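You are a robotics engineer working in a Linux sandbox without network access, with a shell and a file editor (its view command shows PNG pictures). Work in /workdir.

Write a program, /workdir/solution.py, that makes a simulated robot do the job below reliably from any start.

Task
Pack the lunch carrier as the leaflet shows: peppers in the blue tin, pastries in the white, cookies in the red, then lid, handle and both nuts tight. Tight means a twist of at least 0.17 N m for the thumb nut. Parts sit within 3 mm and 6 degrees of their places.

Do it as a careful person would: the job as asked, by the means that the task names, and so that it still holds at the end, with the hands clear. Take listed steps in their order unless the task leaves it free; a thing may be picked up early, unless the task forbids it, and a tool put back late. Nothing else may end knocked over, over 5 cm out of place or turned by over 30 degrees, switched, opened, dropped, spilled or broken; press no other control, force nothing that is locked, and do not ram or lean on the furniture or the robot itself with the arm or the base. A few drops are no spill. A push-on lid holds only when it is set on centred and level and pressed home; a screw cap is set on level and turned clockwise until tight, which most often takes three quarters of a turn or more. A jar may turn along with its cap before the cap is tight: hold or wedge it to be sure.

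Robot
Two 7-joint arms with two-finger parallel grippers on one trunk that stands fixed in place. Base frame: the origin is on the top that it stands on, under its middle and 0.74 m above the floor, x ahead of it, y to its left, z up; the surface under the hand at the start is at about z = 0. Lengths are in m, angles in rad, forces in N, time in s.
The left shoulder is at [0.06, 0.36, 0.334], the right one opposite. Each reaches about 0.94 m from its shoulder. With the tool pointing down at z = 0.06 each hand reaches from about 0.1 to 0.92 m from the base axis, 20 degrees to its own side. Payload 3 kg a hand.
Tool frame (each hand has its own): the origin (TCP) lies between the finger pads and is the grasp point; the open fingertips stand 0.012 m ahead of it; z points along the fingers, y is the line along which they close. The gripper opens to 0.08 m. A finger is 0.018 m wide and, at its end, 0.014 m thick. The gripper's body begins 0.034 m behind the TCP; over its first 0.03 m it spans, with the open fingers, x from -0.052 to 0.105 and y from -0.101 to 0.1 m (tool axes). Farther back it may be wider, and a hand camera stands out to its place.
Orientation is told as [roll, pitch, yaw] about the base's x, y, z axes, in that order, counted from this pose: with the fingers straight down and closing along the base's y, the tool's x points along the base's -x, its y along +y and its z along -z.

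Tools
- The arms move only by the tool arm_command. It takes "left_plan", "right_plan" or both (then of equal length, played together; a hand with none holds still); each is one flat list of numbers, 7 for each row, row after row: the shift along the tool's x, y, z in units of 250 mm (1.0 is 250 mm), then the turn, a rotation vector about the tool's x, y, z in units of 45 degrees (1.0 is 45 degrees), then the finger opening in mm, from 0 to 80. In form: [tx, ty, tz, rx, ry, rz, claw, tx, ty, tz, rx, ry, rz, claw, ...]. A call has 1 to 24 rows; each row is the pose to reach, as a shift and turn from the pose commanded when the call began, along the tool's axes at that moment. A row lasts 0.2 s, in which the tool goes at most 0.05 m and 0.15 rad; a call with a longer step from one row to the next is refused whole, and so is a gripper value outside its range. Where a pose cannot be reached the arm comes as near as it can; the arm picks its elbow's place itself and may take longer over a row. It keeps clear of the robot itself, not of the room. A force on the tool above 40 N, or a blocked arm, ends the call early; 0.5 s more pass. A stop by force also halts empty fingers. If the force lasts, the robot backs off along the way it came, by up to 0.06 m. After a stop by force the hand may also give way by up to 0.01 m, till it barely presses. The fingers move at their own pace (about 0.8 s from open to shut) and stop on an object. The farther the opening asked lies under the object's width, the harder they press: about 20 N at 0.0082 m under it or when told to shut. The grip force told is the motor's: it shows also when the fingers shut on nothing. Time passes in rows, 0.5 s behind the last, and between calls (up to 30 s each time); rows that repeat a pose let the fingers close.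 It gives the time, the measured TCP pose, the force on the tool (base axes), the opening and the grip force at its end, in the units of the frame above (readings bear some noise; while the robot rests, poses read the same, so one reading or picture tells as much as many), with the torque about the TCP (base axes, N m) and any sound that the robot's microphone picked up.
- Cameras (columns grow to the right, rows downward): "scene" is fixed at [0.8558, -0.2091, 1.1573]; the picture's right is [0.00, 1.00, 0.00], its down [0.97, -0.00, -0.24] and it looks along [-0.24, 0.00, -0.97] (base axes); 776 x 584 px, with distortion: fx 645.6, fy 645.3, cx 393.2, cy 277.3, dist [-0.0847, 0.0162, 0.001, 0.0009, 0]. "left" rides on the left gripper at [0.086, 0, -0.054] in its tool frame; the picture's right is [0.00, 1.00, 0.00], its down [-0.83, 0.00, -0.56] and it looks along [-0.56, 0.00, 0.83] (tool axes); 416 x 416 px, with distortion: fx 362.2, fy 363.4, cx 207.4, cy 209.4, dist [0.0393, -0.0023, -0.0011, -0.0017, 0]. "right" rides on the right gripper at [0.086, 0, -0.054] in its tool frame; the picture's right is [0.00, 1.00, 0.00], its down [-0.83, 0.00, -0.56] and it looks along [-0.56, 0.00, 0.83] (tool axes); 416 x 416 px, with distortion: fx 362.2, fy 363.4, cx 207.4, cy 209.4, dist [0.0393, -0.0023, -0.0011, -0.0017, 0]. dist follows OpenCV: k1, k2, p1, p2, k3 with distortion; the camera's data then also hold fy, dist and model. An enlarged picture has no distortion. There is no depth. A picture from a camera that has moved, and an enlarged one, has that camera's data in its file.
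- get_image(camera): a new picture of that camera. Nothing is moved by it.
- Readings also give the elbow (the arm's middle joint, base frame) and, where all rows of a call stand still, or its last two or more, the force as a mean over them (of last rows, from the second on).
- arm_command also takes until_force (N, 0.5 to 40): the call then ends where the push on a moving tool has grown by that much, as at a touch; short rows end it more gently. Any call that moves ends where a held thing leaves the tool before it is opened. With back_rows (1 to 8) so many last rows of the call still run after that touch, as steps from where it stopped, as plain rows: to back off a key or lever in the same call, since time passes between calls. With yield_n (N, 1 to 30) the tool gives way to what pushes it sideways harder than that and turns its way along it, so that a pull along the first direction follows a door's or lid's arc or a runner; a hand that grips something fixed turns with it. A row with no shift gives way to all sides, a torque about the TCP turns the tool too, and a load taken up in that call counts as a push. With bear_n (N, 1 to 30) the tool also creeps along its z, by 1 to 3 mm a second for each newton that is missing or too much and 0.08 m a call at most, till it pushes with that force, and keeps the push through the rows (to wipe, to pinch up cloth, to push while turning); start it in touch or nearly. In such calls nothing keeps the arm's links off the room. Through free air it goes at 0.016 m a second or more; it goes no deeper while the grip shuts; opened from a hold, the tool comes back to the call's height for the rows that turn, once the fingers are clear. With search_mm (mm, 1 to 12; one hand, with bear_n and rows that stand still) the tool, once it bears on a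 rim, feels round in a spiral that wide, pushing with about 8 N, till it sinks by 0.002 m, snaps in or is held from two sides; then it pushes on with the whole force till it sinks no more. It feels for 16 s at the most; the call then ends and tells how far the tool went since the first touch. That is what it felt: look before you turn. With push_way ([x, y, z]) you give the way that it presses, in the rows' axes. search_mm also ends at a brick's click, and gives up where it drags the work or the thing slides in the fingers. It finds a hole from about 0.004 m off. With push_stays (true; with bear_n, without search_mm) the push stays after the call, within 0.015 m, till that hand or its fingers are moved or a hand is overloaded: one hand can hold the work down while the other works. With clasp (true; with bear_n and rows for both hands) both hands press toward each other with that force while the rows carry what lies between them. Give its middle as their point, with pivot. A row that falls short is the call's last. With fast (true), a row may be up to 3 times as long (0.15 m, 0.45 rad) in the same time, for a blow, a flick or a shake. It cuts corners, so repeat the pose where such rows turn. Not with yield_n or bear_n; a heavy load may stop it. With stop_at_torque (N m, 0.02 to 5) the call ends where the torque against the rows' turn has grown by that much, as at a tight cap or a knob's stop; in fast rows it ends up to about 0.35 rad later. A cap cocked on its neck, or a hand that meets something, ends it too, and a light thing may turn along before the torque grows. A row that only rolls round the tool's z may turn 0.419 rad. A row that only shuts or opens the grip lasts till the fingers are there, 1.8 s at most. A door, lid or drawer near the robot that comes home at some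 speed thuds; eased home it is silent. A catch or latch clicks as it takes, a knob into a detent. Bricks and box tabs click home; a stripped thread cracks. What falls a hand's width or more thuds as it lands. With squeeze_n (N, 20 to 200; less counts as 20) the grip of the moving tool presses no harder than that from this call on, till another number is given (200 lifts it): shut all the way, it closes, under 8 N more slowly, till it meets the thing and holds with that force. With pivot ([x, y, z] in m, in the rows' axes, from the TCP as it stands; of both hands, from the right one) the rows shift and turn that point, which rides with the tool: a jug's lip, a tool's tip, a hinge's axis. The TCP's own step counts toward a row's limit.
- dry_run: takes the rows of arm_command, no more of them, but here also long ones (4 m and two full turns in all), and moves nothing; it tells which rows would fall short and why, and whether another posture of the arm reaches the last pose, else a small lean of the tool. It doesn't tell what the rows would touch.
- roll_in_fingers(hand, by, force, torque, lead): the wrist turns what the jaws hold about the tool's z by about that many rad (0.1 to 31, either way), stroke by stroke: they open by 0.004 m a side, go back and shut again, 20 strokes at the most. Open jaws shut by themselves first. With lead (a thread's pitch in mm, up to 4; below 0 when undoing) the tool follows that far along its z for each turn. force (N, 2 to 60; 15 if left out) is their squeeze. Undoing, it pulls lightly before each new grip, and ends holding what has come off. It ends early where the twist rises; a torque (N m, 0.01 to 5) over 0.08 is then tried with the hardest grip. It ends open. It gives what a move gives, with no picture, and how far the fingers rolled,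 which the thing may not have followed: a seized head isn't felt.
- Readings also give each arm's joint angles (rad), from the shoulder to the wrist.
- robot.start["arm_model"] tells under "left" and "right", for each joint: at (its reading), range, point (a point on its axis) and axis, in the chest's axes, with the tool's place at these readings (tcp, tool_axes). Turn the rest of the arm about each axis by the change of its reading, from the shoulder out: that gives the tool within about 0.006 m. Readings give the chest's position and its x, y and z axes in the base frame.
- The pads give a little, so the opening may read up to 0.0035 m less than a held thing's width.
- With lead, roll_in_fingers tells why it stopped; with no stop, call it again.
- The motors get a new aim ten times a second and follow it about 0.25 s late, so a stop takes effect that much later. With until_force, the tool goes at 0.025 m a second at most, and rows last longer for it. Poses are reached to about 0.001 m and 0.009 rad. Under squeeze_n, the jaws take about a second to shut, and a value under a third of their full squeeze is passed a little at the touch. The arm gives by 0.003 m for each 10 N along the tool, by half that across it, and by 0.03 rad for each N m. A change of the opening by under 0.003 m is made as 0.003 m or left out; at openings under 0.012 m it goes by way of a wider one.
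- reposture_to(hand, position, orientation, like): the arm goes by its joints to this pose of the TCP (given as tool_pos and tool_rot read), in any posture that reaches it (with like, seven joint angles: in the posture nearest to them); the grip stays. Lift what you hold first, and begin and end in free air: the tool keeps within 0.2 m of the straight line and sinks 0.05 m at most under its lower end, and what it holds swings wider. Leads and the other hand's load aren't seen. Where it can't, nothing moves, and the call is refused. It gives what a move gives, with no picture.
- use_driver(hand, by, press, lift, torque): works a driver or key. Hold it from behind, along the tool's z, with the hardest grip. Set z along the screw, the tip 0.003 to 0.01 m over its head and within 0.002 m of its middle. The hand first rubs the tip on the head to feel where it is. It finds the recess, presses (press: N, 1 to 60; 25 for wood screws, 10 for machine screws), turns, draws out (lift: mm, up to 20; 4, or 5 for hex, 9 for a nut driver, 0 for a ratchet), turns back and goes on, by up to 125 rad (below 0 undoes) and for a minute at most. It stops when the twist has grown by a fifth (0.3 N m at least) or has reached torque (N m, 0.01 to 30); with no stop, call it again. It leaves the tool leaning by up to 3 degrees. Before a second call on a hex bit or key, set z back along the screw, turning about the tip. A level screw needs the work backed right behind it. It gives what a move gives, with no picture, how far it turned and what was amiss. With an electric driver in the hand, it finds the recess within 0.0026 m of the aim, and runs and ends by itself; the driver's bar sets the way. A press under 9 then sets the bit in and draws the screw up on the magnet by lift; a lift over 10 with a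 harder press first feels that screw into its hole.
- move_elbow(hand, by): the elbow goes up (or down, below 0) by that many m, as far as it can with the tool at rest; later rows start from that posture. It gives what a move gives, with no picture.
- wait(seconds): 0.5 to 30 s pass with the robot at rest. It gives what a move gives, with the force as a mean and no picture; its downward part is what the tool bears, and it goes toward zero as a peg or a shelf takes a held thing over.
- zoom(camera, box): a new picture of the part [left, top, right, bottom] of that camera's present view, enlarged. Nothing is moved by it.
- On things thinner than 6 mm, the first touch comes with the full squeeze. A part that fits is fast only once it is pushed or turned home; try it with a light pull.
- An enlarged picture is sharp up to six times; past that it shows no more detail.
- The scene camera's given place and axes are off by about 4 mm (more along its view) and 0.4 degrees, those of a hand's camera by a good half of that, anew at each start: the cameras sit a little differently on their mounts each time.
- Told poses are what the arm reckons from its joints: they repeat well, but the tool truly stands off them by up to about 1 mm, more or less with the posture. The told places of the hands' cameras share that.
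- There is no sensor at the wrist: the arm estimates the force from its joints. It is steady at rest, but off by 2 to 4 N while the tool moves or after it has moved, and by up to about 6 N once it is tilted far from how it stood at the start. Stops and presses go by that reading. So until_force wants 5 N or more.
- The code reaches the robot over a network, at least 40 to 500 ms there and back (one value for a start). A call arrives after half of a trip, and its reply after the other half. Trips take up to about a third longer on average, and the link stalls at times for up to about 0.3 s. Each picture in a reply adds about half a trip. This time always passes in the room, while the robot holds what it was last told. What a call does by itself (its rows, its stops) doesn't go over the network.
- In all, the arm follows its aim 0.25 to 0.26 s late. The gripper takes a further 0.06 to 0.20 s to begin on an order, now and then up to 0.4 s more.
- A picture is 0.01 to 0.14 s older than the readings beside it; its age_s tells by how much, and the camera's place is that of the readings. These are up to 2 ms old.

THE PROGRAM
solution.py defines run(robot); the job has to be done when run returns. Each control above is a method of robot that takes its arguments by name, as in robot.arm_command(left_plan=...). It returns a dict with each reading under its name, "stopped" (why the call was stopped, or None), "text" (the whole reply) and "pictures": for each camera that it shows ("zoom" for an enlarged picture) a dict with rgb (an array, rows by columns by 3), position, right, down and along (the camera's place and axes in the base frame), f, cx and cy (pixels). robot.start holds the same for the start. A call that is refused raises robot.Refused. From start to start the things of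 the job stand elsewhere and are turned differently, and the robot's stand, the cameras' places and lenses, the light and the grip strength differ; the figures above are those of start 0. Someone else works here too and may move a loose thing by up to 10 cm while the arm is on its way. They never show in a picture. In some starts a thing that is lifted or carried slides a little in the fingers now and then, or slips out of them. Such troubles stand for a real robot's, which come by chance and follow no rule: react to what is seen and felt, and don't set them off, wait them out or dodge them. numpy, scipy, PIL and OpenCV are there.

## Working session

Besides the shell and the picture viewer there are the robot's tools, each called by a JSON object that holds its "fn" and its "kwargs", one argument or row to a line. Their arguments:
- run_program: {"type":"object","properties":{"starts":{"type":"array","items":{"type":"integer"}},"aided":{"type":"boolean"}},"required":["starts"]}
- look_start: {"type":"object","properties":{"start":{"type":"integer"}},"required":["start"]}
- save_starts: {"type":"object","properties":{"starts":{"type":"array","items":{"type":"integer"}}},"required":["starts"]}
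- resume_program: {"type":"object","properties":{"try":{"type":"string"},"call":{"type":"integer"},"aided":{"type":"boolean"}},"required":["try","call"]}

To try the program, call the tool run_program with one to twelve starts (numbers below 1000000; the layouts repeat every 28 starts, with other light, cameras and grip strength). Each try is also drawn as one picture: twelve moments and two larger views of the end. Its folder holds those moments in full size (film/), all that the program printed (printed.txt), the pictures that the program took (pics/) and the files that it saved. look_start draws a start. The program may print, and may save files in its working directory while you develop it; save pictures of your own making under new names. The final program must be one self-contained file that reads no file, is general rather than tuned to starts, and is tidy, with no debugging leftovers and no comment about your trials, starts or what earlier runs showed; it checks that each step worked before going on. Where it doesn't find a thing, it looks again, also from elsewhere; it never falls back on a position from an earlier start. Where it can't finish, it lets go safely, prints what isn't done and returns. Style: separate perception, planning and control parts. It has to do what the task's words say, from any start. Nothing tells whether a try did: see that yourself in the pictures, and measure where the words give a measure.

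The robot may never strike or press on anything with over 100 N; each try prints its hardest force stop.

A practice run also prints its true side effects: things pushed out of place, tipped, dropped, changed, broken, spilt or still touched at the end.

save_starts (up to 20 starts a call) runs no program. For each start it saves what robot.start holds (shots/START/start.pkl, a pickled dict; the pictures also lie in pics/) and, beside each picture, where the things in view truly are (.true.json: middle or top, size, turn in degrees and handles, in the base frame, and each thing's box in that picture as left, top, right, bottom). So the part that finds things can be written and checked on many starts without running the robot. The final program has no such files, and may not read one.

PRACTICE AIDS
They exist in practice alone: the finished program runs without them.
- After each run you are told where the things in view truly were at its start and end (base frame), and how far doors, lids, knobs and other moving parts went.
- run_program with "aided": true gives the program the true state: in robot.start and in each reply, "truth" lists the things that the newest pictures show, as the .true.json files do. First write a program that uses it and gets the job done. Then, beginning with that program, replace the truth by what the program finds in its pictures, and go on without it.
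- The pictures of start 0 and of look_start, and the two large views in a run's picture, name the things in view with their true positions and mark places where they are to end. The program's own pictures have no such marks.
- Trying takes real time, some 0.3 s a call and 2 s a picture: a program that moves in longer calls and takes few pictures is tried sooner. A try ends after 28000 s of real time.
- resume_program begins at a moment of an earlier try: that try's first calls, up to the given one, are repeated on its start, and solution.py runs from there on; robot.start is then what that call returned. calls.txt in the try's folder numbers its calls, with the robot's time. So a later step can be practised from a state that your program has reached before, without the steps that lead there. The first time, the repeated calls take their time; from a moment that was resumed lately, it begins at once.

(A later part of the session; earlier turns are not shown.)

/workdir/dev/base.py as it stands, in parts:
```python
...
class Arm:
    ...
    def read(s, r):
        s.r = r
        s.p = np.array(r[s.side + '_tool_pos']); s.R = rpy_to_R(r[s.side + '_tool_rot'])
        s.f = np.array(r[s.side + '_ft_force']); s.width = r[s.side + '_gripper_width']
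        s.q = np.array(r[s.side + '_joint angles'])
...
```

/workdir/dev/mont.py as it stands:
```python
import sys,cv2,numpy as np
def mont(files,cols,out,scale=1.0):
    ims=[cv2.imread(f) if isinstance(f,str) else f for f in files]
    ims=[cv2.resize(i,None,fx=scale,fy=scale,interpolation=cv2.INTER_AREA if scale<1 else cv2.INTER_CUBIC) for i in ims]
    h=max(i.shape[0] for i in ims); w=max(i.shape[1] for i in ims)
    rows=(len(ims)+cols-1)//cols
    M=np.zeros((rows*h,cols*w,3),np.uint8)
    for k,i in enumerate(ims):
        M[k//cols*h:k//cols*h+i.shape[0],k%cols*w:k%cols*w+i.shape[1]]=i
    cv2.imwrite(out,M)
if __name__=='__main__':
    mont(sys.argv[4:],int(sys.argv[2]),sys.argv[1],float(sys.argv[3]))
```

View /workdir/v/a.png

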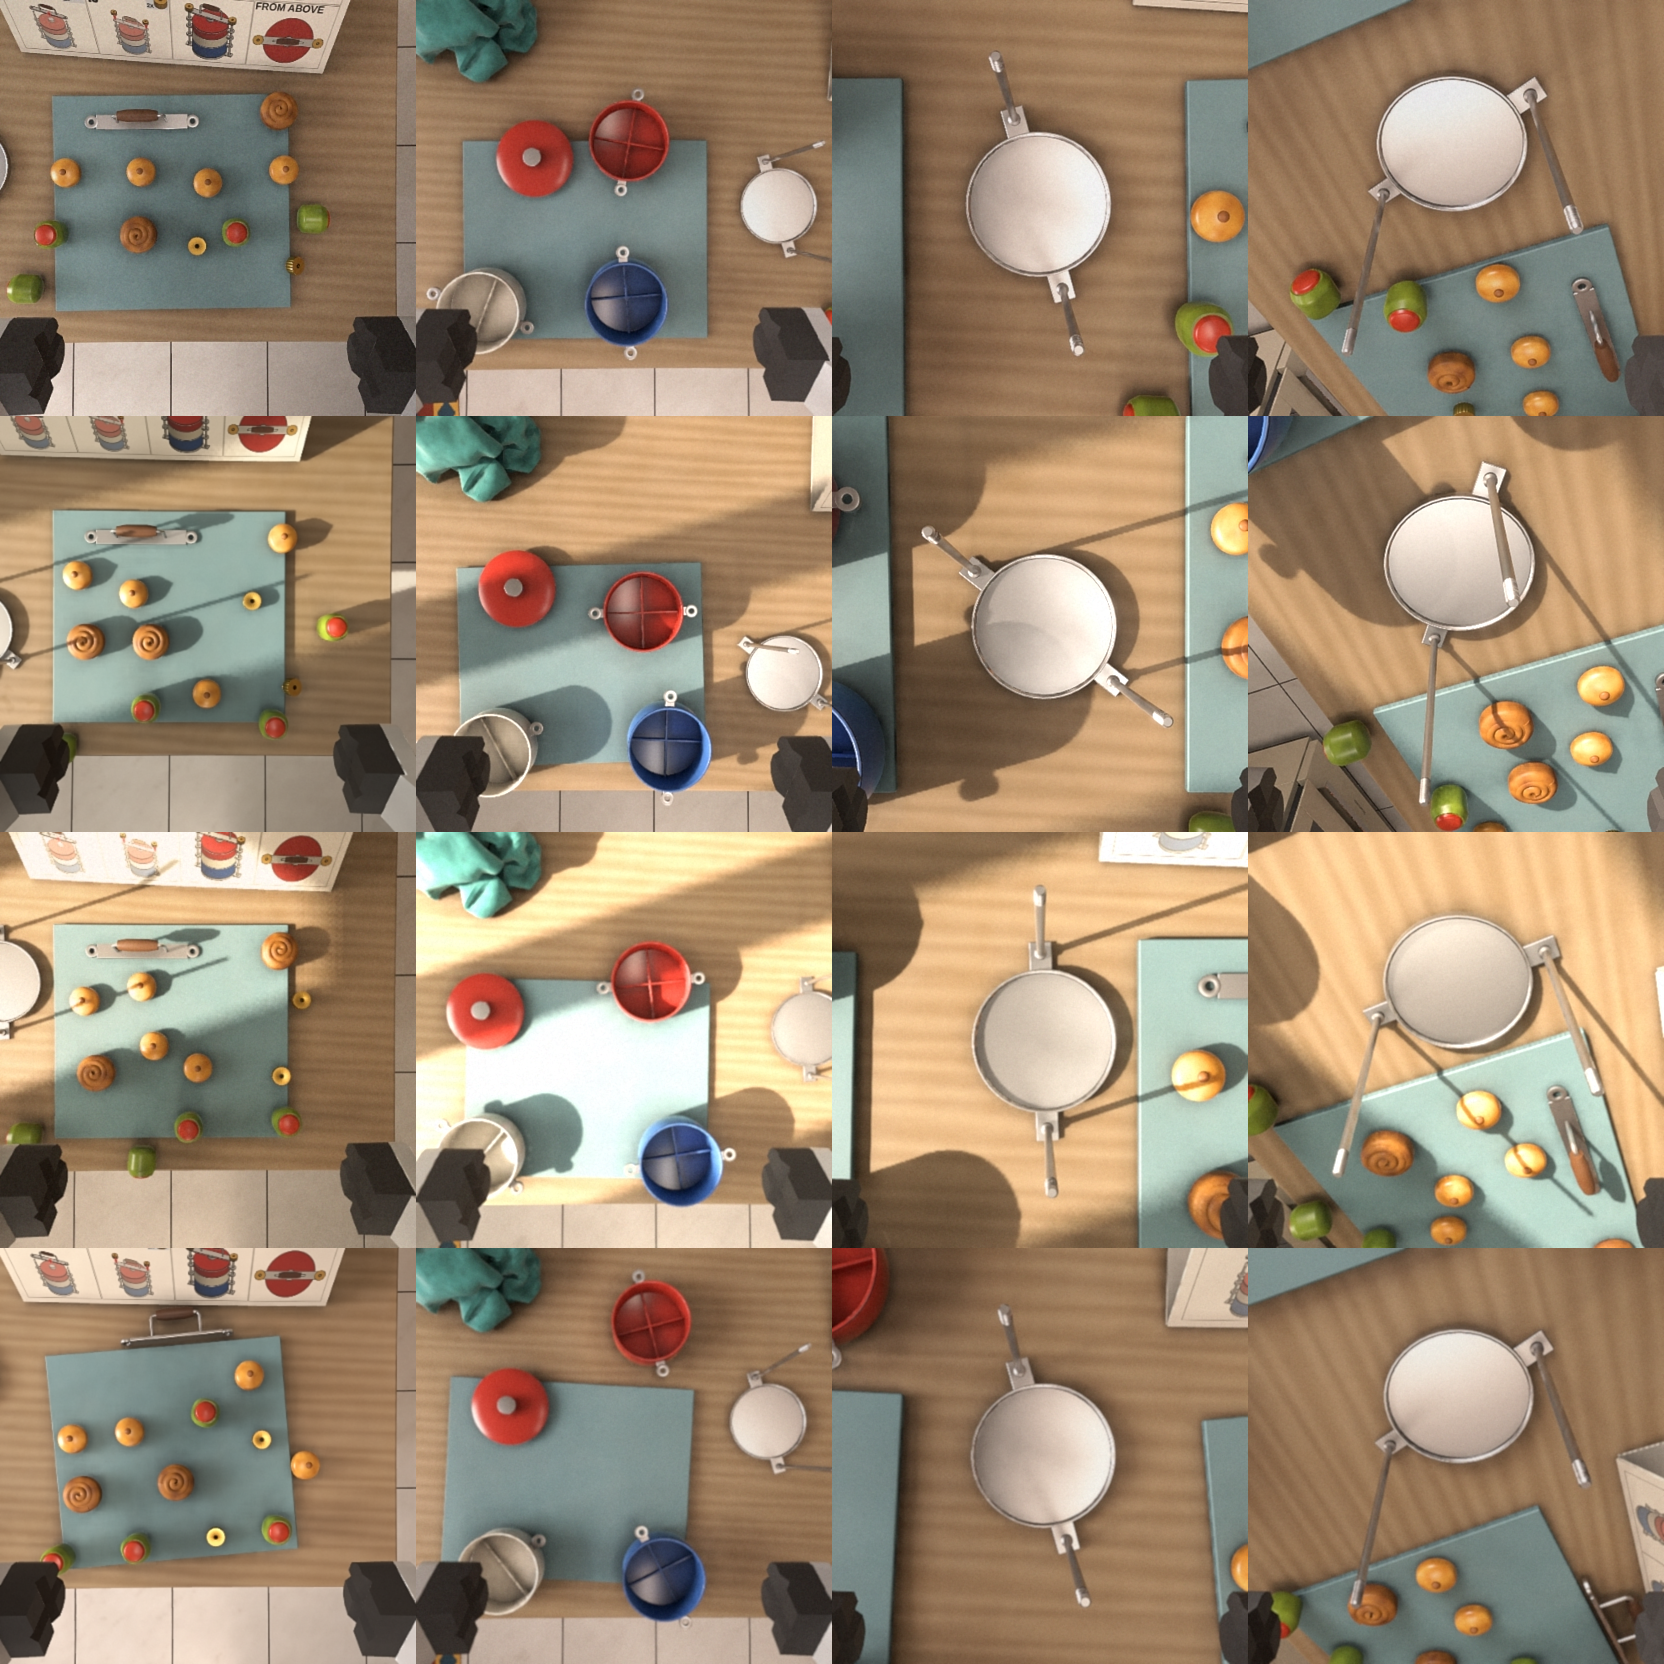

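```bash
cd /workdir; mkdir -p src; cat > src/a_geometry.py <<'EOF'
"""Pack the lunch carrier in the order that its leaflet shows.

The file has five parts: geometry (poses and the shapes of the parts and of the hand), perception
(pictures to poses), planning (poses to grips), control (grips to arm commands) and the job itself.
Lengths are in metres and angles in radians; the tables of shapes are written in millimetres.
"""
import itertools
from dataclasses import dataclass, field

import cv2
import numpy as np
from scipy.spatial import ConvexHull
from scipy.spatial.transform import Rotation

# ======================================================================================================
# Geometry
# ======================================================================================================

MM = 0.001
DEG = np.pi / 180
X, Y, Z = np.eye(3)
DOWN = np.diag([-1.0, 1.0, -1.0])  # the tool's axes with the fingers straight down


def turn(axis, angle=1.0):
    return Rotation.from_rotvec(np.asarray(axis, float) * angle).as_matrix()


def turn_vector(rotation):
    return Rotation.from_matrix(rotation).as_rotvec()


def unit(vector):
    return vector / np.maximum(np.linalg.norm(vector, axis=-1, keepdims=True), 1e-12)


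def wrap(angle, period=2 * np.pi):
    return (angle + period / 2) % period - period / 2


def angle_between(a, b):
    return float(np.arccos(np.clip(unit(a) @ unit(b), -1, 1)))


def shortest_turn(a, b):
    """The rotation that takes direction a to direction b."""
    axis = np.cross(a, b)
    return turn(unit(axis) if np.linalg.norm(axis) > 1e-9 else X, angle_between(a, b))


class Pose:
    """A rigid placement: position p and rotation R."""

    def __init__(self, p=(0.0, 0.0, 0.0), R=None):
        self.p = np.array(p, float)
        self.R = np.eye(3) if R is None else np.array(R, float)

    def __matmul__(self, other):
        return Pose(self.p + self.R @ other.p, self.R @ other.R)

    def __call__(self, points):
        return np.asarray(points) @ self.R.T + self.p

    def inverse(self):
        return Pose(-self.R.T @ self.p, self.R.T)

    def shifted(self, shift):
        return Pose(self.p + shift, self.R)

    def turned(self, rotation):
        return Pose(self.p, rotation @ self.R)

    def toward(self, other, share):
        swing = turn_vector(self.R.T @ other.R)
        return Pose(self.p + share * (other.p - self.p), self.R @ turn(swing, share))

    def gap(self, other):
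        """Distance and angle to another pose."""
        return np.linalg.norm(other.p - self.p), np.linalg.norm(turn_vector(self.R.T @ other.R))

    @property
    def yaw(self):
        return float(np.arctan2(self.R[1, 0] - self.R[0, 1], self.R[0, 0] + self.R[1, 1]))

    @property
    def tilt(self):
        return angle_between(self.R[:, 2], Z)


def circle(radius, z, x=0.0, count=48):
    a = np.linspace(0, 2 * np.pi, count, endpoint=False)
    return np.c_[x + radius * np.cos(a), radius * np.sin(a), np.full(count, float(z))] * MM


class Solid:
    """A convex piece. A cup is open at its top: what lies inside is seen through the opening."""

    def __init__(self, points, coarse=None, cup=False, drawn=True):
        self.points = np.asarray(points)
        planes = ConvexHull(self.points if coarse is None else coarse).equations
        self.planes = np.unique(planes.round(5), axis=0)
        self.middle = (self.points.min(0) + self.points.max(0)) / 2
        self.radius = np.linalg.norm(self.points - self.middle, axis=1).max()
        self.cup, self.drawn = cup, drawn

    def distance(self, points):
        """A lower bound of each point's distance from the piece; negative inside."""
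        return (points @ self.planes[:, :3].T + self.planes[:, 3]).max(1)

    def hides(self, points, eye, margin):
        """Which points are hidden from the eye by the piece, grown by the margin."""
        rays = unit(eye - points)
        near = np.linalg.norm(np.cross(self.middle - points, rays), axis=1) < self.radius + abs(margin)
        hidden = np.zeros(len(points), bool)
        if near.any():
            height = points[near] @ self.planes[:, :3].T + self.planes[:, 3] - margin
            rate = rays[near] @ self.planes[:, :3].T
            reach = -height / np.where(np.abs(rate) < 1e-9, 1e-9, rate)
            enter = np.where(rate < -1e-9, reach, 0.0).max(1)
            exits = np.where(rate >= -1e-9, reach, np.inf)
            leave = np.minimum(exits.min(1), np.linalg.norm(eye - points[near], axis=1))
            through = enter < leave
            if self.cup:
                by_the_top = self.planes[exits.argmin(1), 2] > 0.99
                rim = points[near] + rays[near] * leave[:, None]
                in_opening = np.hypot(rim[:, 0], rim[:, 1]) < TIN_INSIDE * MM
                through &= ~((height.max(1) < 0) & by_the_top & in_opening)
            hidden[near] = through
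        return hidden


def lathe(profile, x=0.0, **options):
    """A convex solid of revolution from (radius, z) pairs."""
    facets = 32 if max(r for r, _ in profile) > 40 else 12
    return Solid(np.vstack([circle(r, z, x, 64) for r, z in profile]),
                 np.vstack([circle(r, z, x, facets) for r, z in profile]), **options)


def corners(xs, ys, zs):
    return np.array(list(itertools.product(xs, ys, zs)), float) * MM


def ring(radius, z, x=0.0):
    """A round edge as points and their tangents."""
    points = circle(radius, z, x, int(np.clip(radius * 2.5, 16, 72)))
    return points, unit(np.roll(points, -1, 0) - np.roll(points, 1, 0))


def line(start, end, count):
    start, end = np.array(start) * MM, np.array(end) * MM
    shares = (np.arange(count)[:, None] + 0.5) / count
    return start + shares * (end - start), np.tile(unit(end - start), (count, 1))


@dataclass
class Shape:
    """What a part looks like: convex pieces, whose outlines show, and sharp edges."""
    solids: list
    edges: list
    centre: np.ndarray
    radius: float
    round: bool = True


ROD_X, ROD_TOP, ROD_RADIUS = 70.0, 165.0, 3.0
TIN_OUTSIDE, TIN_INSIDE, TIN_FOOT, TIN_FLOOR = 57.0, 54.0, 4.0, 5.0
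TIN_HEIGHT = {'blue tin': 56.0, 'white tin': 44.0, 'red tin': 36.0}
LUG_TOP, LUG_BOTTOM = 10.0, 16.0  # below the tin's rim
SIDES = (-1, 1)


def tin_shape(height):
    solids = [lathe([(TIN_OUTSIDE, TIN_FOOT), (TIN_OUTSIDE, height)], cup=True)]
    edges = [ring(TIN_INSIDE, height)]
    for side in SIDES:
        solids.append(lathe([(9, height - LUG_BOTTOM), (9, height - LUG_TOP)], side * ROD_X))
        edges.append(ring(3.8, height - LUG_TOP - 1.5, side * ROD_X))
    return Shape(solids, edges, np.array([0, 0, height - 10]) * MM, 80 * MM, round=False)


def frame_shape():
    solids = [lathe([(57, 0), (57, 8)], cup=True)]
    edges = [ring(54, 8)]
    for side in SIDES:
        solids.append(Solid(corners((side * 56, side * 80), (-8, 8), (0, 4))))
        solids.append(lathe([(3, 8), (3, ROD_TOP - 1.5), (2, ROD_TOP)], side * ROD_X))
    return Shape(solids, edges, np.array([0, 0, 70]) * MM, 115 * MM, round=False)


def lid_shape():
    solids = [lathe([(57, 4), (57, 6), (40, 10), (12, 13)]), lathe([(12.5, 17), (12.5, 26)])]
    return Shape(solids, [ring(12, 26)], np.array([0, 0, 12]) * MM, 58 * MM)


def handle_shape():
    along_x = turn(Y, np.pi / 2)
    grip = np.vstack([circle(r, x, count=16) for r, x in ((6, -25), (8, -13), (8, 13), (6, 25))])
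    solids = [Solid(corners((-62, 62), (-10, 10), (0, 4))), Solid(grip @ along_x.T + Z * 36 * MM)]
    edges = []
    for side in SIDES:
        solids.append(lathe([(9, 0), (9, 4)], side * ROD_X))
        solids.append(lathe([(2.5, 4), (2.5, 32)], side * 33))
        edges.append(ring(3.8, 2.5, side * ROD_X))
    return Shape(solids, edges, np.array([0, 0, 14]) * MM, 80 * MM, round=False)


def round_shape(profiles, edges):
    solids = [lathe(profile) for profile in profiles]
    top = max(z for profile in profiles for _, z in profile)
    radius = max(np.hypot(r, z - top / 2) for profile in profiles for r, z in profile)
    return Shape(solids, [ring(r, z) for r, z in edges], Z * top / 2 * MM, radius * MM)


SHAPES = {
    'frame': frame_shape(),
    'lid': lid_shape(),
    'handle': handle_shape(),
    **{name: tin_shape(height) for name, height in TIN_HEIGHT.items()},
    'pepper': round_shape([[(13, 0), (18.2, 5), (19.6, 28), (16, 37)], [(13.6, 37), (12, 40), (4, 41)]],
                          [(16, 37)]),
    'pastry': round_shape([[(21, 0), (25, 4), (25, 14), (21, 19), (14, 21)]], []),
    'cookie': round_shape([[(16, 0), (20, 4), (20, 10), (16, 16), (6, 19)], [(4.3, 19), (4, 21), (1, 22)]], []),
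    'nut': round_shape([[(12.3, 0), (12.3, 12)]], [(12.2, 12), (3.2, 12)]),
}


@dataclass
class Body:
    """A part at a pose."""
    kind: str
    pose: Pose
    quality: float = 0.0

    @property
    def shape(self):
        return SHAPES[self.kind]

    @property
    def centre(self):
        return self.pose(self.shape.centre)

    def at(self, pose):
        return Body(self.kind, pose, self.quality)


# The hand in its tool frame: z along the fingers, y along their travel.
FINGER_TIP = 12 * MM
CAMERA_AT = np.array([86, 0, -54]) * MM
CAMERA_TILT = np.arctan2(0.563, 0.8264)
CAMERA = Pose(CAMERA_AT, turn(Y, -CAMERA_TILT) @ turn(Z, np.pi / 2))  # columns: right, down, along
FINGER = Solid(np.vstack([corners((-9, 9), (0, 14.5), (12,)), corners((-9.5, 9.5), (0,), (-6,)),
                          corners((-10.5, 10.5), (12, 27), (-24, -34))]))
CAMERA_HOUSING = Solid(CAMERA(corners((-14, 14), (-14, 14), (-27, -1))))
HAND = [
    Solid(np.vstack([corners((-19, 19), (-102, 102), (-34,)), corners((-21, 21), (-102, 102), (-106,)),
                     corners((-32, 32), (-18, 18), (-92, -106))])),
    Solid(corners((-53, -28), (-17, 17), (-41, -78))),
    Solid(np.vstack([corners((28,), (-6, 6), (-85, -98)), corners((90,), (-6, 6), (-60, -73))])),
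    lathe([(45, -106), (45, -165), (52, -190), (52, -290)]),
    Solid(corners((-26, 26), (-102, 102), (-106, -148))),
    CAMERA_HOUSING,
]


def hand_pieces(tool, opening):
    """The hand's convex pieces, each with its pose."""
    fingers = [(FINGER, tool @ Pose(side * opening / 2 * Y, np.diag([side, side, 1.0]))) for side in SIDES]
    return fingers + [(piece, tool) for piece in HAND]


EOF
cat > src/b_fit.py <<'EOF'
# ======================================================================================================
# Perception: pictures, and the fitting of known shapes to their edges
# ======================================================================================================

class View:
    """One picture with its camera. `blinds` are placed solids that may hide what is looked for."""

    def __init__(self, picture, mount=None, blinds=()):
        self.rgb = np.asarray(picture['rgb'])
        axes = np.c_[picture['right'], picture['down'], picture['along']]
        self.told = Pose(picture['position'], Rotation.from_matrix(axes).as_matrix())
        self.mount = mount or Pose()
        self.focal = np.array([picture['f'], picture.get('fy', picture['f'])], float)
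        self.middle = np.array([picture['cx'], picture['cy']], float)
        self.lens = np.array(picture.get('dist', np.zeros(5)), float)
        self.size = np.array(self.rgb.shape[1::-1])
        self.blinds = list(blinds)
        self.slip = np.zeros(2)
        red, green, blue = cv2.split(cv2.GaussianBlur(self.rgb.astype(np.float32), (0, 0), 0.8))
        self.tones = cv2.merge([(red + green + blue) / 3, 1.6 * (red - green), 1.6 * ((red + green) / 2 - blue)])

    @property
    def camera(self):
        return self.told @ self.mount

    def project(self, points):
        local = self.camera.inverse()(np.atleast_2d(points))
        x, y = np.clip(local[:, :2] / np.maximum(local[:, 2:], 1e-3), -2, 2).T
        k1, k2, p1, p2, _ = self.lens
        r2 = x * x + y * y
        grow = 1 + k1 * r2 + k2 * r2 * r2
        bent = np.c_[x * grow + 2 * p1 * x * y + p2 * (r2 + 2 * x * x),
                     y * grow + p1 * (r2 + 2 * y * y) + 2 * p2 * x * y]
        return bent * self.focal + self.middle + self.slip

    def rays(self, pixels):
        matrix = np.array([[self.focal[0], 0, self.middle[0]], [0, self.focal[1], self.middle[1]], [0, 0, 1]])
        flat = cv2.undistortPoints(np.array(pixels, float).reshape(-1, 1, 2), matrix, self.lens)[:, 0]
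        return unit(np.c_[flat, np.ones(len(flat))] @ self.camera.R.T)

    def on_plane(self, pixels, z):
        rays, eye = self.rays(pixels), self.camera.p
        return eye + rays * (z - eye[2]) / np.minimum(rays[:, 2:], -1e-3)

    def scale(self, point):
        """Pixels per metre at a point."""
        return self.focal[0] / max((point - self.camera.p) @ self.camera.R[:, 2], 0.02)

    def inside(self, pixels, border=3):
        return ((pixels > border) & (pixels < self.size - 1 - border)).all(1)

    def sees(self, points, blinds=()):
        """Which points lie in the picture and are not hidden."""
        points = np.atleast_2d(points)
        seen, eye = self.inside(self.project(points)), self.camera.p
        for solid, pose, margin in itertools.chain(self.blinds, blinds):
            back = pose.inverse()
            seen &= ~solid.hides(back(points), back(eye), margin)
        return seen


def sample(image, pixels):
    pixels = np.asarray(pixels, np.float32)
    return cv2.remap(image, pixels[..., 0], pixels[..., 1], cv2.INTER_LINEAR, borderMode=cv2.BORDER_REPLICATE)


def blinds_of(bodies, margin=0.7 * MM):
    return [(solid, body.pose, margin) for body in bodies for solid in body.shape.solids]


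def outline(view, points):
    """Evenly spaced points on the outline of a convex piece, with the outline's direction."""
    pixels = view.project(points)
    order = cv2.convexHull(pixels.astype(np.float32), returnPoints=False)[:, 0]
    order = np.append(order, order[0])
    run = np.r_[0, np.cumsum(np.linalg.norm(np.diff(pixels[order], axis=0), axis=1))]
    count = int(np.clip(run[-1] / 4, 12, 110))
    stations = (np.arange(count) + 0.5) * run[-1] / count
    leg = np.clip(np.searchsorted(run, stations) - 1, 0, len(order) - 2)
    share = ((stations - run[leg]) / np.maximum(run[leg + 1] - run[leg], 1e-9))[:, None]
    start, end = points[order[leg]], points[order[leg + 1]]
    return start + share * (end - start), unit(end - start)


def contours(view, body, blinds=()):
    """The visible contour points of a body and their normals in the picture."""
    solids = body.shape.solids
    curves = [outline(view, body.pose(solid.points)) for solid in solids if solid.drawn]
    curves += [(body.pose(points), tangents @ body.pose.R.T) for points, tangents in body.shape.edges]
    points, tangents = (np.vstack(part) for part in zip(*curves))
    lifted = points + unit(view.camera.p - points) * 2.5 * MM
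    seen = view.sees(lifted, [(solid, body.pose, -0.35 * MM) for solid in solids] + list(blinds))
    points, tangents = points[seen], tangents[seen]
    run = unit(view.project(points + tangents * 1e-4) - view.project(points))
    return points, np.c_[run[:, 1], -run[:, 0]]


def edge_peaks(view, pixels, normals, reach):
    """Along each normal, the offsets and strengths (0 to 1) of the clearest edges within reach."""
    step = max(1.0, reach / 16)
    offsets = np.arange(-reach - 2 * step, reach + 2.01 * step, step)
    along = np.c_[-normals[:, 1], normals[:, 0]][:, None]
    spots = pixels[:, None] + offsets[None, :, None] * normals[:, None]
    profile = sum(sample(view.tones, spots + side * 1.5 * along) for side in (-1, 0, 1)) / 3
    slope = np.linalg.norm(profile[:, 2:] - profile[:, :-2], axis=2) / (profile[:, 1:-1, 0] + 50)
    before, here, after = slope[:, :-2], slope[:, 1:-1], slope[:, 2:]
    strength = np.where((here >= before) & (here > after), here ** 2 / (here ** 2 + 0.11 ** 2), 0)
    fine = 0.5 * (before - after) / np.minimum(before - 2 * here + after, -1e-9)
    best = np.argsort(-strength * np.exp(-0.5 * (offsets[2:-2] / reach) ** 2), axis=1)[:, :4]
    rows = np.arange(len(pixels))[:, None]
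    return offsets[2:-2][best] + step * np.clip(fine[rows, best], -1, 1), strength[rows, best]


FREE = (20 * MM, 20 * MM, 20 * MM, 0.4, 0.4, 0.4)
RESTING = (20 * MM, 20 * MM, 0.2 * MM, 0.002, 0.002, 0.4)
VIEW_SLIP = 0.35 * MM  # how far a picture may lie off its told place
EDGE_NOISE = 2.0  # pixels; neighbouring samples share their errors, so this is set high


def fit(bodies, views, doubts, reach=4 * MM, scenery=(), mount_doubt=None):
    """Move the bodies until their contours lie on the pictures' edges.

    `doubts` gives for each body the spread of its present pose: three shifts and three turns in base axes.
    With `mount_doubt` the mount that the views' camera shares is fitted too. Each body's quality is set to
    the share of its contour that found an edge. Returns the spread of each fitted pose.
    """
    starts = [Pose(body.centre, body.pose.R) for body in bodies]
    first_view, first_mount = 6 * len(bodies), 6 * len(bodies) + 2 * len(views)
    slips = [np.full(2, VIEW_SLIP * view.scale(bodies[0].centre) * (1 if len(views) > 1 else 0.01)) for view in views]
    prior = np.concatenate([*doubts, *slips, mount_doubt or np.full(6, 1e-7)]) ** -2.0
    for view in views:
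        view.slip = np.zeros(2)
    for narrowing in (1.0, 0.5, 0.25, 0.1):
        marks = []
        for (b, body), (v, view) in itertools.product(enumerate(bodies), enumerate(views)):
            others = blinds_of([other for other in (*bodies, *scenery) if other is not body])
            points, normals = contours(view, body, others)
            if len(points) > 5:
                span = max(3.0, reach * narrowing * view.scale(body.centre))
                pixels = view.project(points)
                offsets, strengths = edge_peaks(view, pixels, normals, span)
                targets = (pixels * normals).sum(1)[:, None] + offsets
                marks.append((b, v, body.pose.inverse()(points), normals, targets, strengths, span))
        for tightening in (0.6, 0.45, 0.33):
            state = np.concatenate(
                [np.r_[body.centre - start.p, turn_vector(body.pose.R @ start.R.T)] for body, start in zip(bodies, starts)]
                + [view.slip for view in views] + [views[0].mount.p, turn_vector(views[0].mount.R)])
            state[first_mount:] *= mount_doubt is not None
            normal_matrix, pull = np.diag(prior), -prior * state
            support = np.zeros((len(bodies), 2))
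            for b, v, local, normals, targets, strengths, span in marks:
                body, view = bodies[b], views[v]
                points, camera = body.pose(local), view.camera
                misses = targets - (view.project(points) * normals).sum(1)[:, None]
                likely = strengths * np.exp(-0.5 * (misses / (span * tightening)) ** 2)
                miss = (likely * misses).sum(1) / (likely.sum(1) + 1e-9)
                weight = likely.sum(1) / (likely.sum(1) + 0.25) / max(EDGE_NOISE, span * tightening) ** 2
                seen = camera.inverse()(points)
                slope = np.c_[normals, -(normals * seen[:, :2]).sum(1) / seen[:, 2]] * view.focal[0] / seen[:, 2:]
                world = slope @ camera.R.T
                jacobian = np.c_[world, np.cross(points - body.centre, world), normals, -slope, -np.cross(seen, slope)]
                if body.shape.round:
                    jacobian[:, 3:6] -= np.outer(jacobian[:, 3:6] @ body.pose.R[:, 2], body.pose.R[:, 2])
                slots = np.r_[6 * b:6 * b + 6, first_view + 2 * v:first_view + 2 * v + 2, first_mount:first_mount + 6]
                normal_matrix[np.ix_(slots, slots)] += jacobian.T @ (jacobian * weight[:, None])
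                pull[slots] += jacobian.T @ (weight * miss)
                tolerance = max(1.2, 0.4 * MM * view.scale(body.centre))
                support[b] += (strengths * np.exp(-0.5 * (misses / tolerance) ** 2)).max(1).sum(), len(points)
            change = np.linalg.solve(normal_matrix, pull)
            for b, body in enumerate(bodies):
                rotation = turn(change[6 * b + 3:6 * b + 6]) @ body.pose.R
                body.pose = Pose(body.centre + change[6 * b:6 * b + 3] - rotation @ body.shape.centre, rotation)
                body.quality = support[b, 0] / max(support[b, 1], 25)
            for v, view in enumerate(views):
                view.slip = view.slip + change[first_view + 2 * v:first_view + 2 * v + 2]
                if mount_doubt:
                    view.mount = view.mount @ Pose(change[first_mount:first_mount + 3], turn(change[first_mount + 3:]))
    return np.sqrt(np.diag(np.linalg.inv(normal_matrix))[:first_view]).reshape(-1, 6)


EOF
cat > dev/lib.py <<'EOF'
import glob, json, sys, time, pickle, os
sys.path.insert(0,'/workdir/dev')
from mont import mont
for _f in sorted(glob.glob('/workdir/src/[a-z]_*.py')):
    exec(compile(open(_f).read(), _f, 'exec'))
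np.set_printoptions(precision=4, suppress=True, linewidth=170)
def loadpic(f):
    d = json.load(open(f[:-4] + '.json')); d['rgb'] = cv2.imread(f)[:, :, ::-1].copy(); return d
def tool_of(view): return view.told @ CAMERA.inverse()
def loadview(f, mount=None, opening=0.08):
    v = View(loadpic(f), mount)
    if opening is not None: v.blinds = [(s, p, 1.5*MM) for s, p in hand_pieces(tool_of(v), opening)[:2]]
    return v
def draw(view, bodies, k=2, scenery=(), col=(0,255,0)):
    im = cv2.resize(np.ascontiguousarray(view.rgb[:, :, ::-1]), None, fx=k, fy=k, interpolation=cv2.INTER_CUBIC)
    for b in bodies:
        P, N = contours(view, b, blinds_of([o for o in (*bodies, *scenery) if o is not b]))
        if len(P):
            for u in view.project(P):
                cv2.circle(im, tuple(np.round(((u + 0.5) * k - 0.5) * 16).astype(int)), 16, col, -1, cv2.LINE_AA, 4)
    return im
def fmt(b): return f"{b.kind} p={np.round(b.pose.p*1000,2)} yaw={b.pose.yaw/DEG:.2f} tilt={b.pose.tilt/DEG:.1f} q={b.quality:.2f}"
EOF
cat > dev/t1.py <<'EOF'
from lib import *
fs = sorted(glob.glob('/workdir/runs/005_start0/pics/*zoom.png'))
V = [loadview(f) for f in fs]
def B(k,x,y,z,yaw): return Body(k, Pose([x,y,z], turn(Z,yaw*DEG)))
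ims=[]
for b, vs in ((B('blue tin',.604,-.414,.008,4),V[0:2]),(B('white tin',.617,-.621,.008,69),V[2:4]),(B('red tin',.377,-.409,.008,169),V[4:6]),(B('lid',.398,-.55,.008,0),V[6:8]),(B('frame',.47,-.183,0,16),V[8:10])):
    t=time.time(); s=fit([b],vs,[FREE]); print(fmt(b), s*1000, time.time()-t, [v.slip for v in vs])
    ims+=[draw(v,[b]) for v in vs]
mont([ims[i] for i in (0,1,6,7,8,9)],2,'/workdir/v/a.png',0.9)
EOF
cd dev && python3 t1.py
```

```text
blue tin p=[ 601.81 -416.34    8.06] yaw=4.39 tilt=0.9 q=0.56 [[0.2381 0.2364 0.2096 4.4962 2.7991 1.4837]] 0.04035377502441406 [array([0.0401, 0.2723]), array([ 0.0012, -1.7571])]
white tin p=[ 615.66 -623.45    8.32] yaw=69.45 tilt=0.2 q=0.49 [[0.2447 0.2469 0.2085 2.9906 3.9291 1.7093]] 0.03958320617675781 [array([0.226 , 0.0563]), array([-0.2638, -1.2398])]
red tin p=[ 375.67 -411.45    7.97] yaw=169.59 tilt=0.6 q=0.64 [[0.2324 0.241  0.2126 6.5039 3.6771 1.3864]] 0.0393221378326416 [array([ 0.1562, -0.8376]), array([-0.1229, -0.6284])]
lid p=[ 396.76 -552.27   10.13] yaw=-0.00 tilt=0.5 q=0.68 [[  0.2473   0.2493   0.27     4.6169   4.0148 399.993 ]] 0.03533601760864258 [array([ 0.4394, -1.1279]), array([-0.4211, -0.7678])]
frame p=[ 470.76 -183.81   -2.48] yaw=15.36 tilt=0.5 q=0.55 [[0.2788 0.2565 0.3831 2.0675 1.6003 2.332 ]] 0.04938387870788574 [array([-0.6953, -3.3413]), array([-3.6693,  0.4483])]
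```

View /workdir/v/a.png

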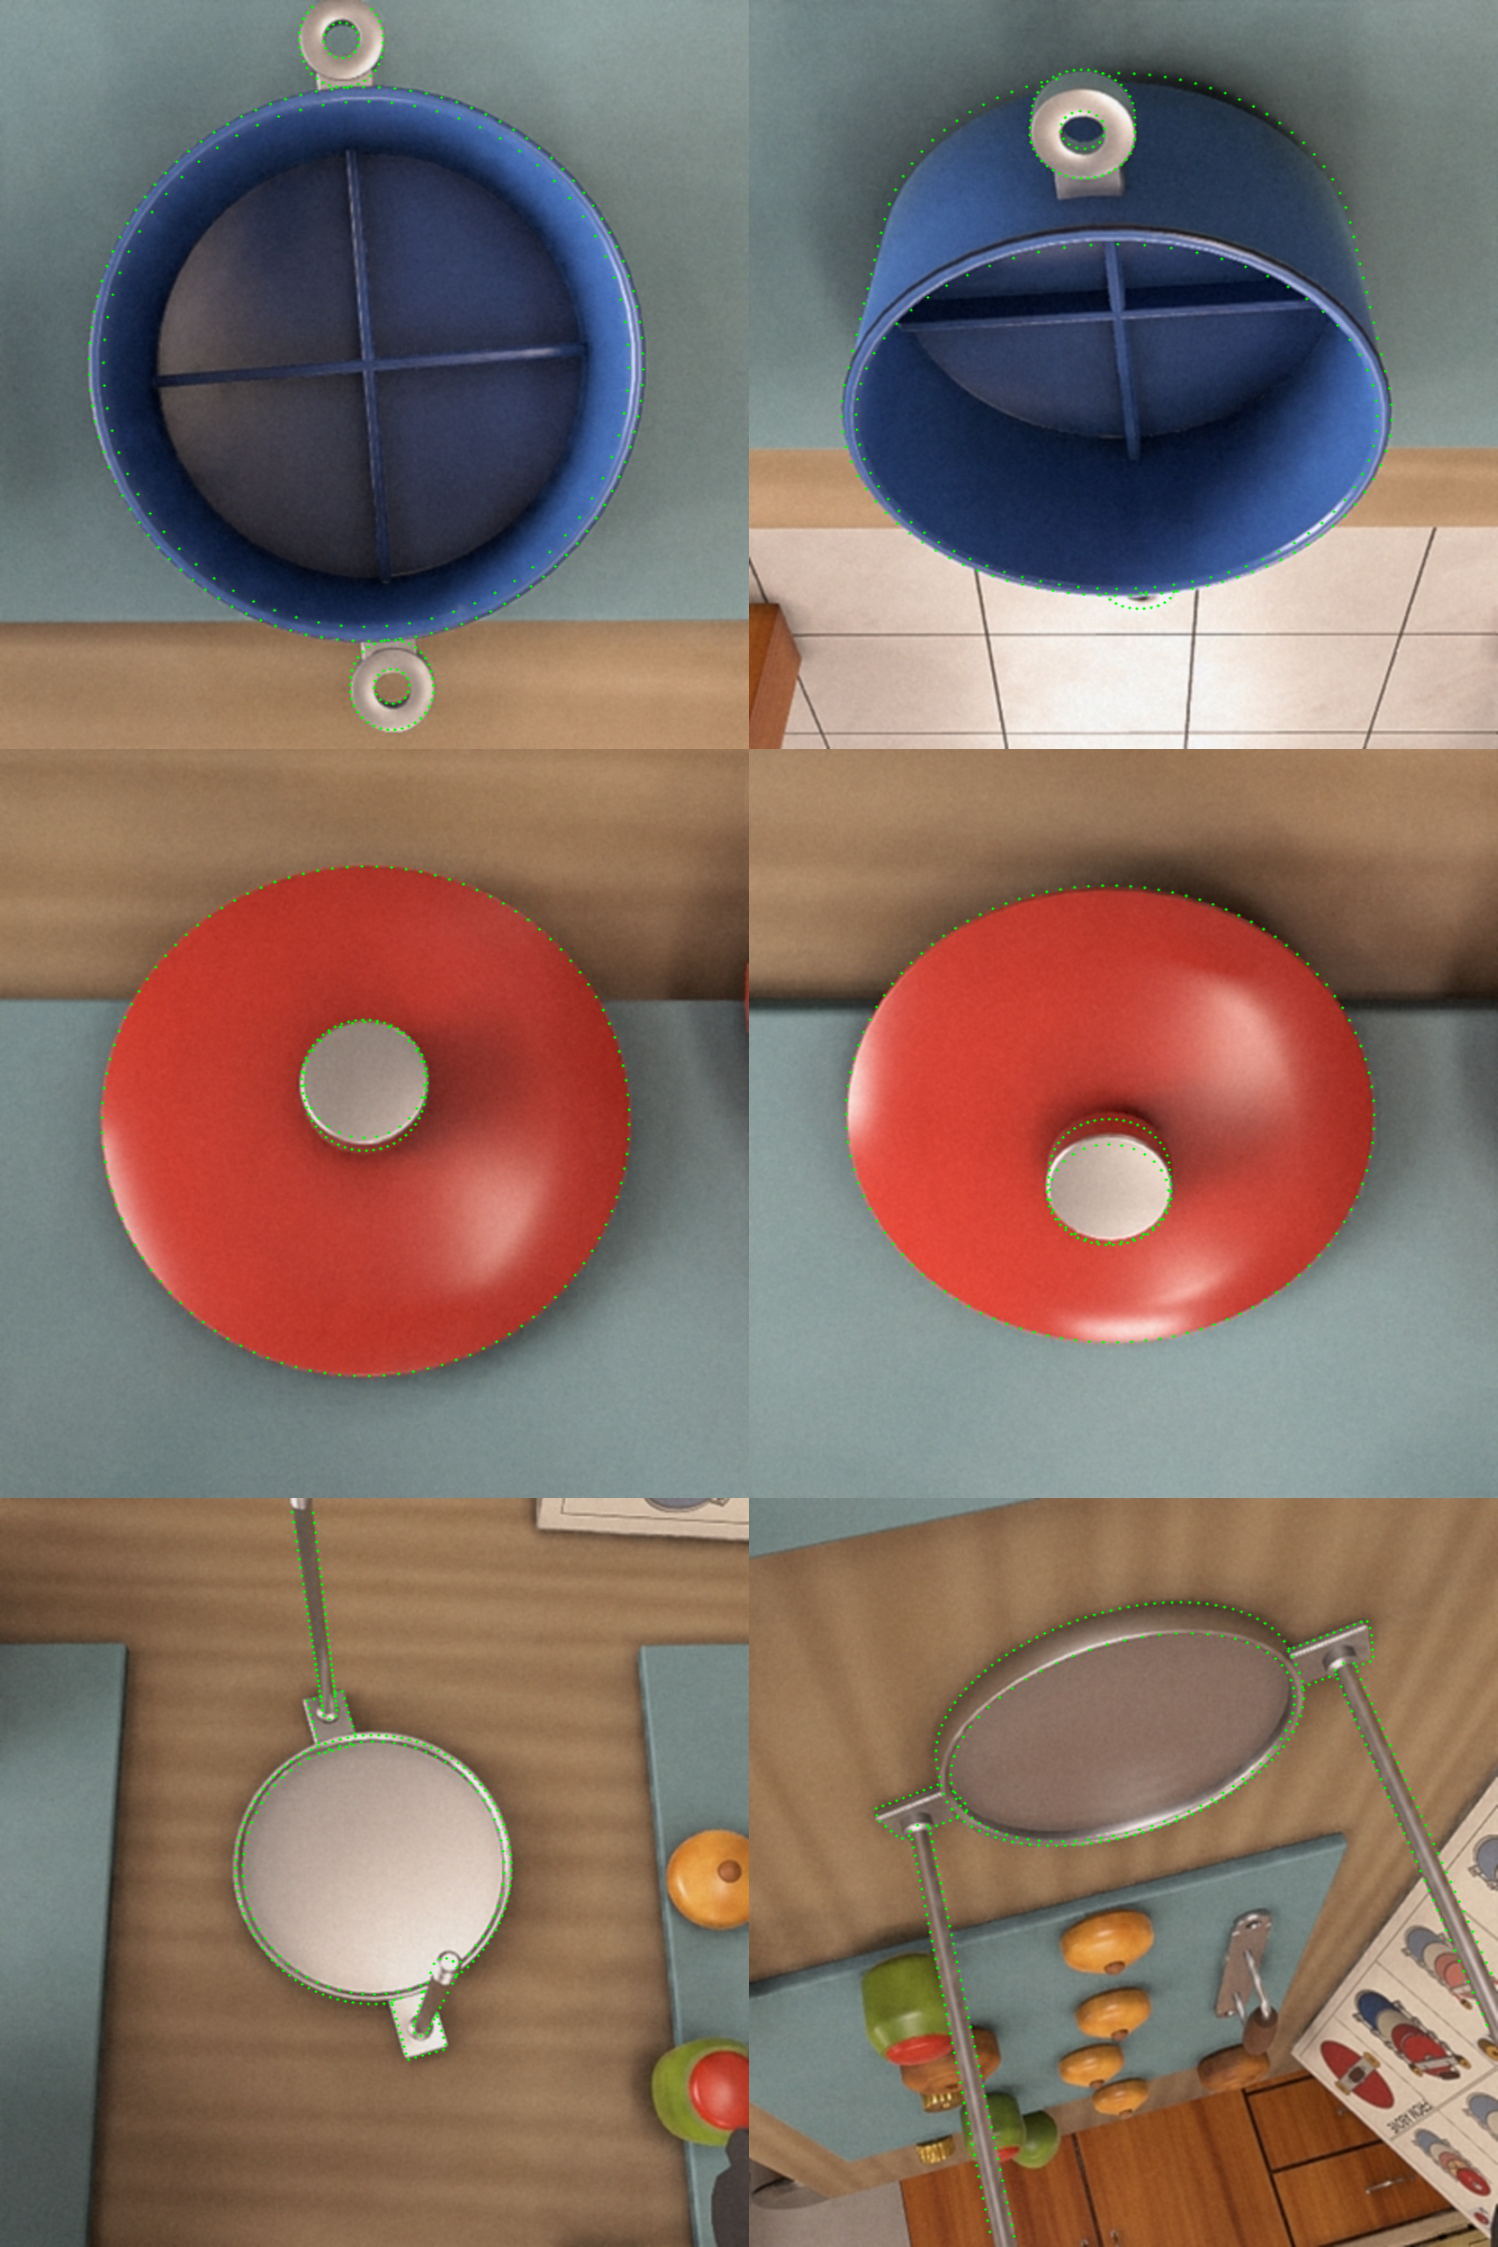

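```bash
cd /workdir/dev; cat > t2.py <<'EOF'
from lib import *
# side views rectified to the object's (x,z) plane with a mm grid
fs = sorted(glob.glob('/workdir/runs/007_start0/pics/*.png'))[3:]
def rect(v, pose, x0,x1,z0,z1,k):
    xs=np.arange(x0,x1,1/k); zs=np.arange(z1,z0,-1/k)
    G=np.stack(np.broadcast_arrays(xs[None,:],0*xs[None,:],zs[:,None]),-1)*MM
    uv=v.project(pose(G.reshape(-1,3))).reshape(len(zs),len(xs),2).astype(np.float32)
    im=cv2.remap(np.ascontiguousarray(v.rgb[:,:,::-1]),uv[...,0],uv[...,1],cv2.INTER_CUBIC)
    im=(255*(im/255.)**0.7).astype(np.uint8)
    for x in range(int(np.ceil(x0/5))*5,int(x1),5):
        for z in range(int(np.ceil(z0/5))*5,int(z1),5):
            cv2.circle(im,(int((x-x0)*k),int((z1-z)*k)),1,(0,255,0),-1)
        if x%10==0: cv2.putText(im,str(x),(int((x-x0)*k)-8,12),0,0.4,(0,255,255))
    for z in range(int(np.ceil(z0/5))*5,int(z1),5): cv2.putText(im,str(z),(0,int((z1-z)*k)+4),0,0.4,(0,255,255))
    return im
if __name__=='__main__':
    ims=[]
    for i,(k,h) in enumerate(TIN_HEIGHT.items()):
        vs=[loadview(f) for f in fs[4*i:4*i+3]]
        b=Body(k,Pose([0.55,-0.35+0.0558,0.305-h*MM]))
        fit([b],vs,[FREE],reach=6*MM); fit([b],vs,[FREE],reach=2*MM); print(fmt(b))
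        if i!=1: ims.append(rect(vs[1],b.pose,45,85,-3,60,9))
    vs=[loadview(f) for f in fs[12:14]]
    b=Body('lid',Pose([0.551,-0.347,0.298-0.029])); fit([b],vs,[FREE],reach=6*MM); print(fmt(b))
    l=rect(vs[0],b.pose,-62,20,-3,30,9)
    v=loadview(fs[15]); b=Body('frame',Pose([.47,-.183,0],turn(Z,16*DEG))); fit([b],[v],[(.02,.02,.02,.002,.002,.1)]); print(fmt(b))
    r=rect(loadview(fs[16]),b.pose,60,82,140,170,9)
    M=np.zeros((580,720+740,3),np.uint8); M[:567,:360]=ims[0]; M[:567,360:720]=ims[1]; M[:l.shape[0],720:720+l.shape[1]]=l; M[300:300+r.shape[0],720:720+r.shape[1]]=r
    cv2.imwrite('/workdir/v/a.png',M)
EOF
python3 t2.py
```

```text
blue tin p=[ 549.26 -294.53  246.03] yaw=0.15 tilt=1.1 q=0.59
white tin p=[ 550.87 -292.38  259.34] yaw=-8.62 tilt=5.0 q=0.38
red tin p=[ 549.54 -293.58  264.79] yaw=2.20 tilt=1.4 q=0.57
lid p=[ 550.95 -348.03  267.48] yaw=0.00 tilt=3.0 q=0.47
frame p=[ 469.57 -179.14   -0.89] yaw=15.34 tilt=0.0 q=0.64
```

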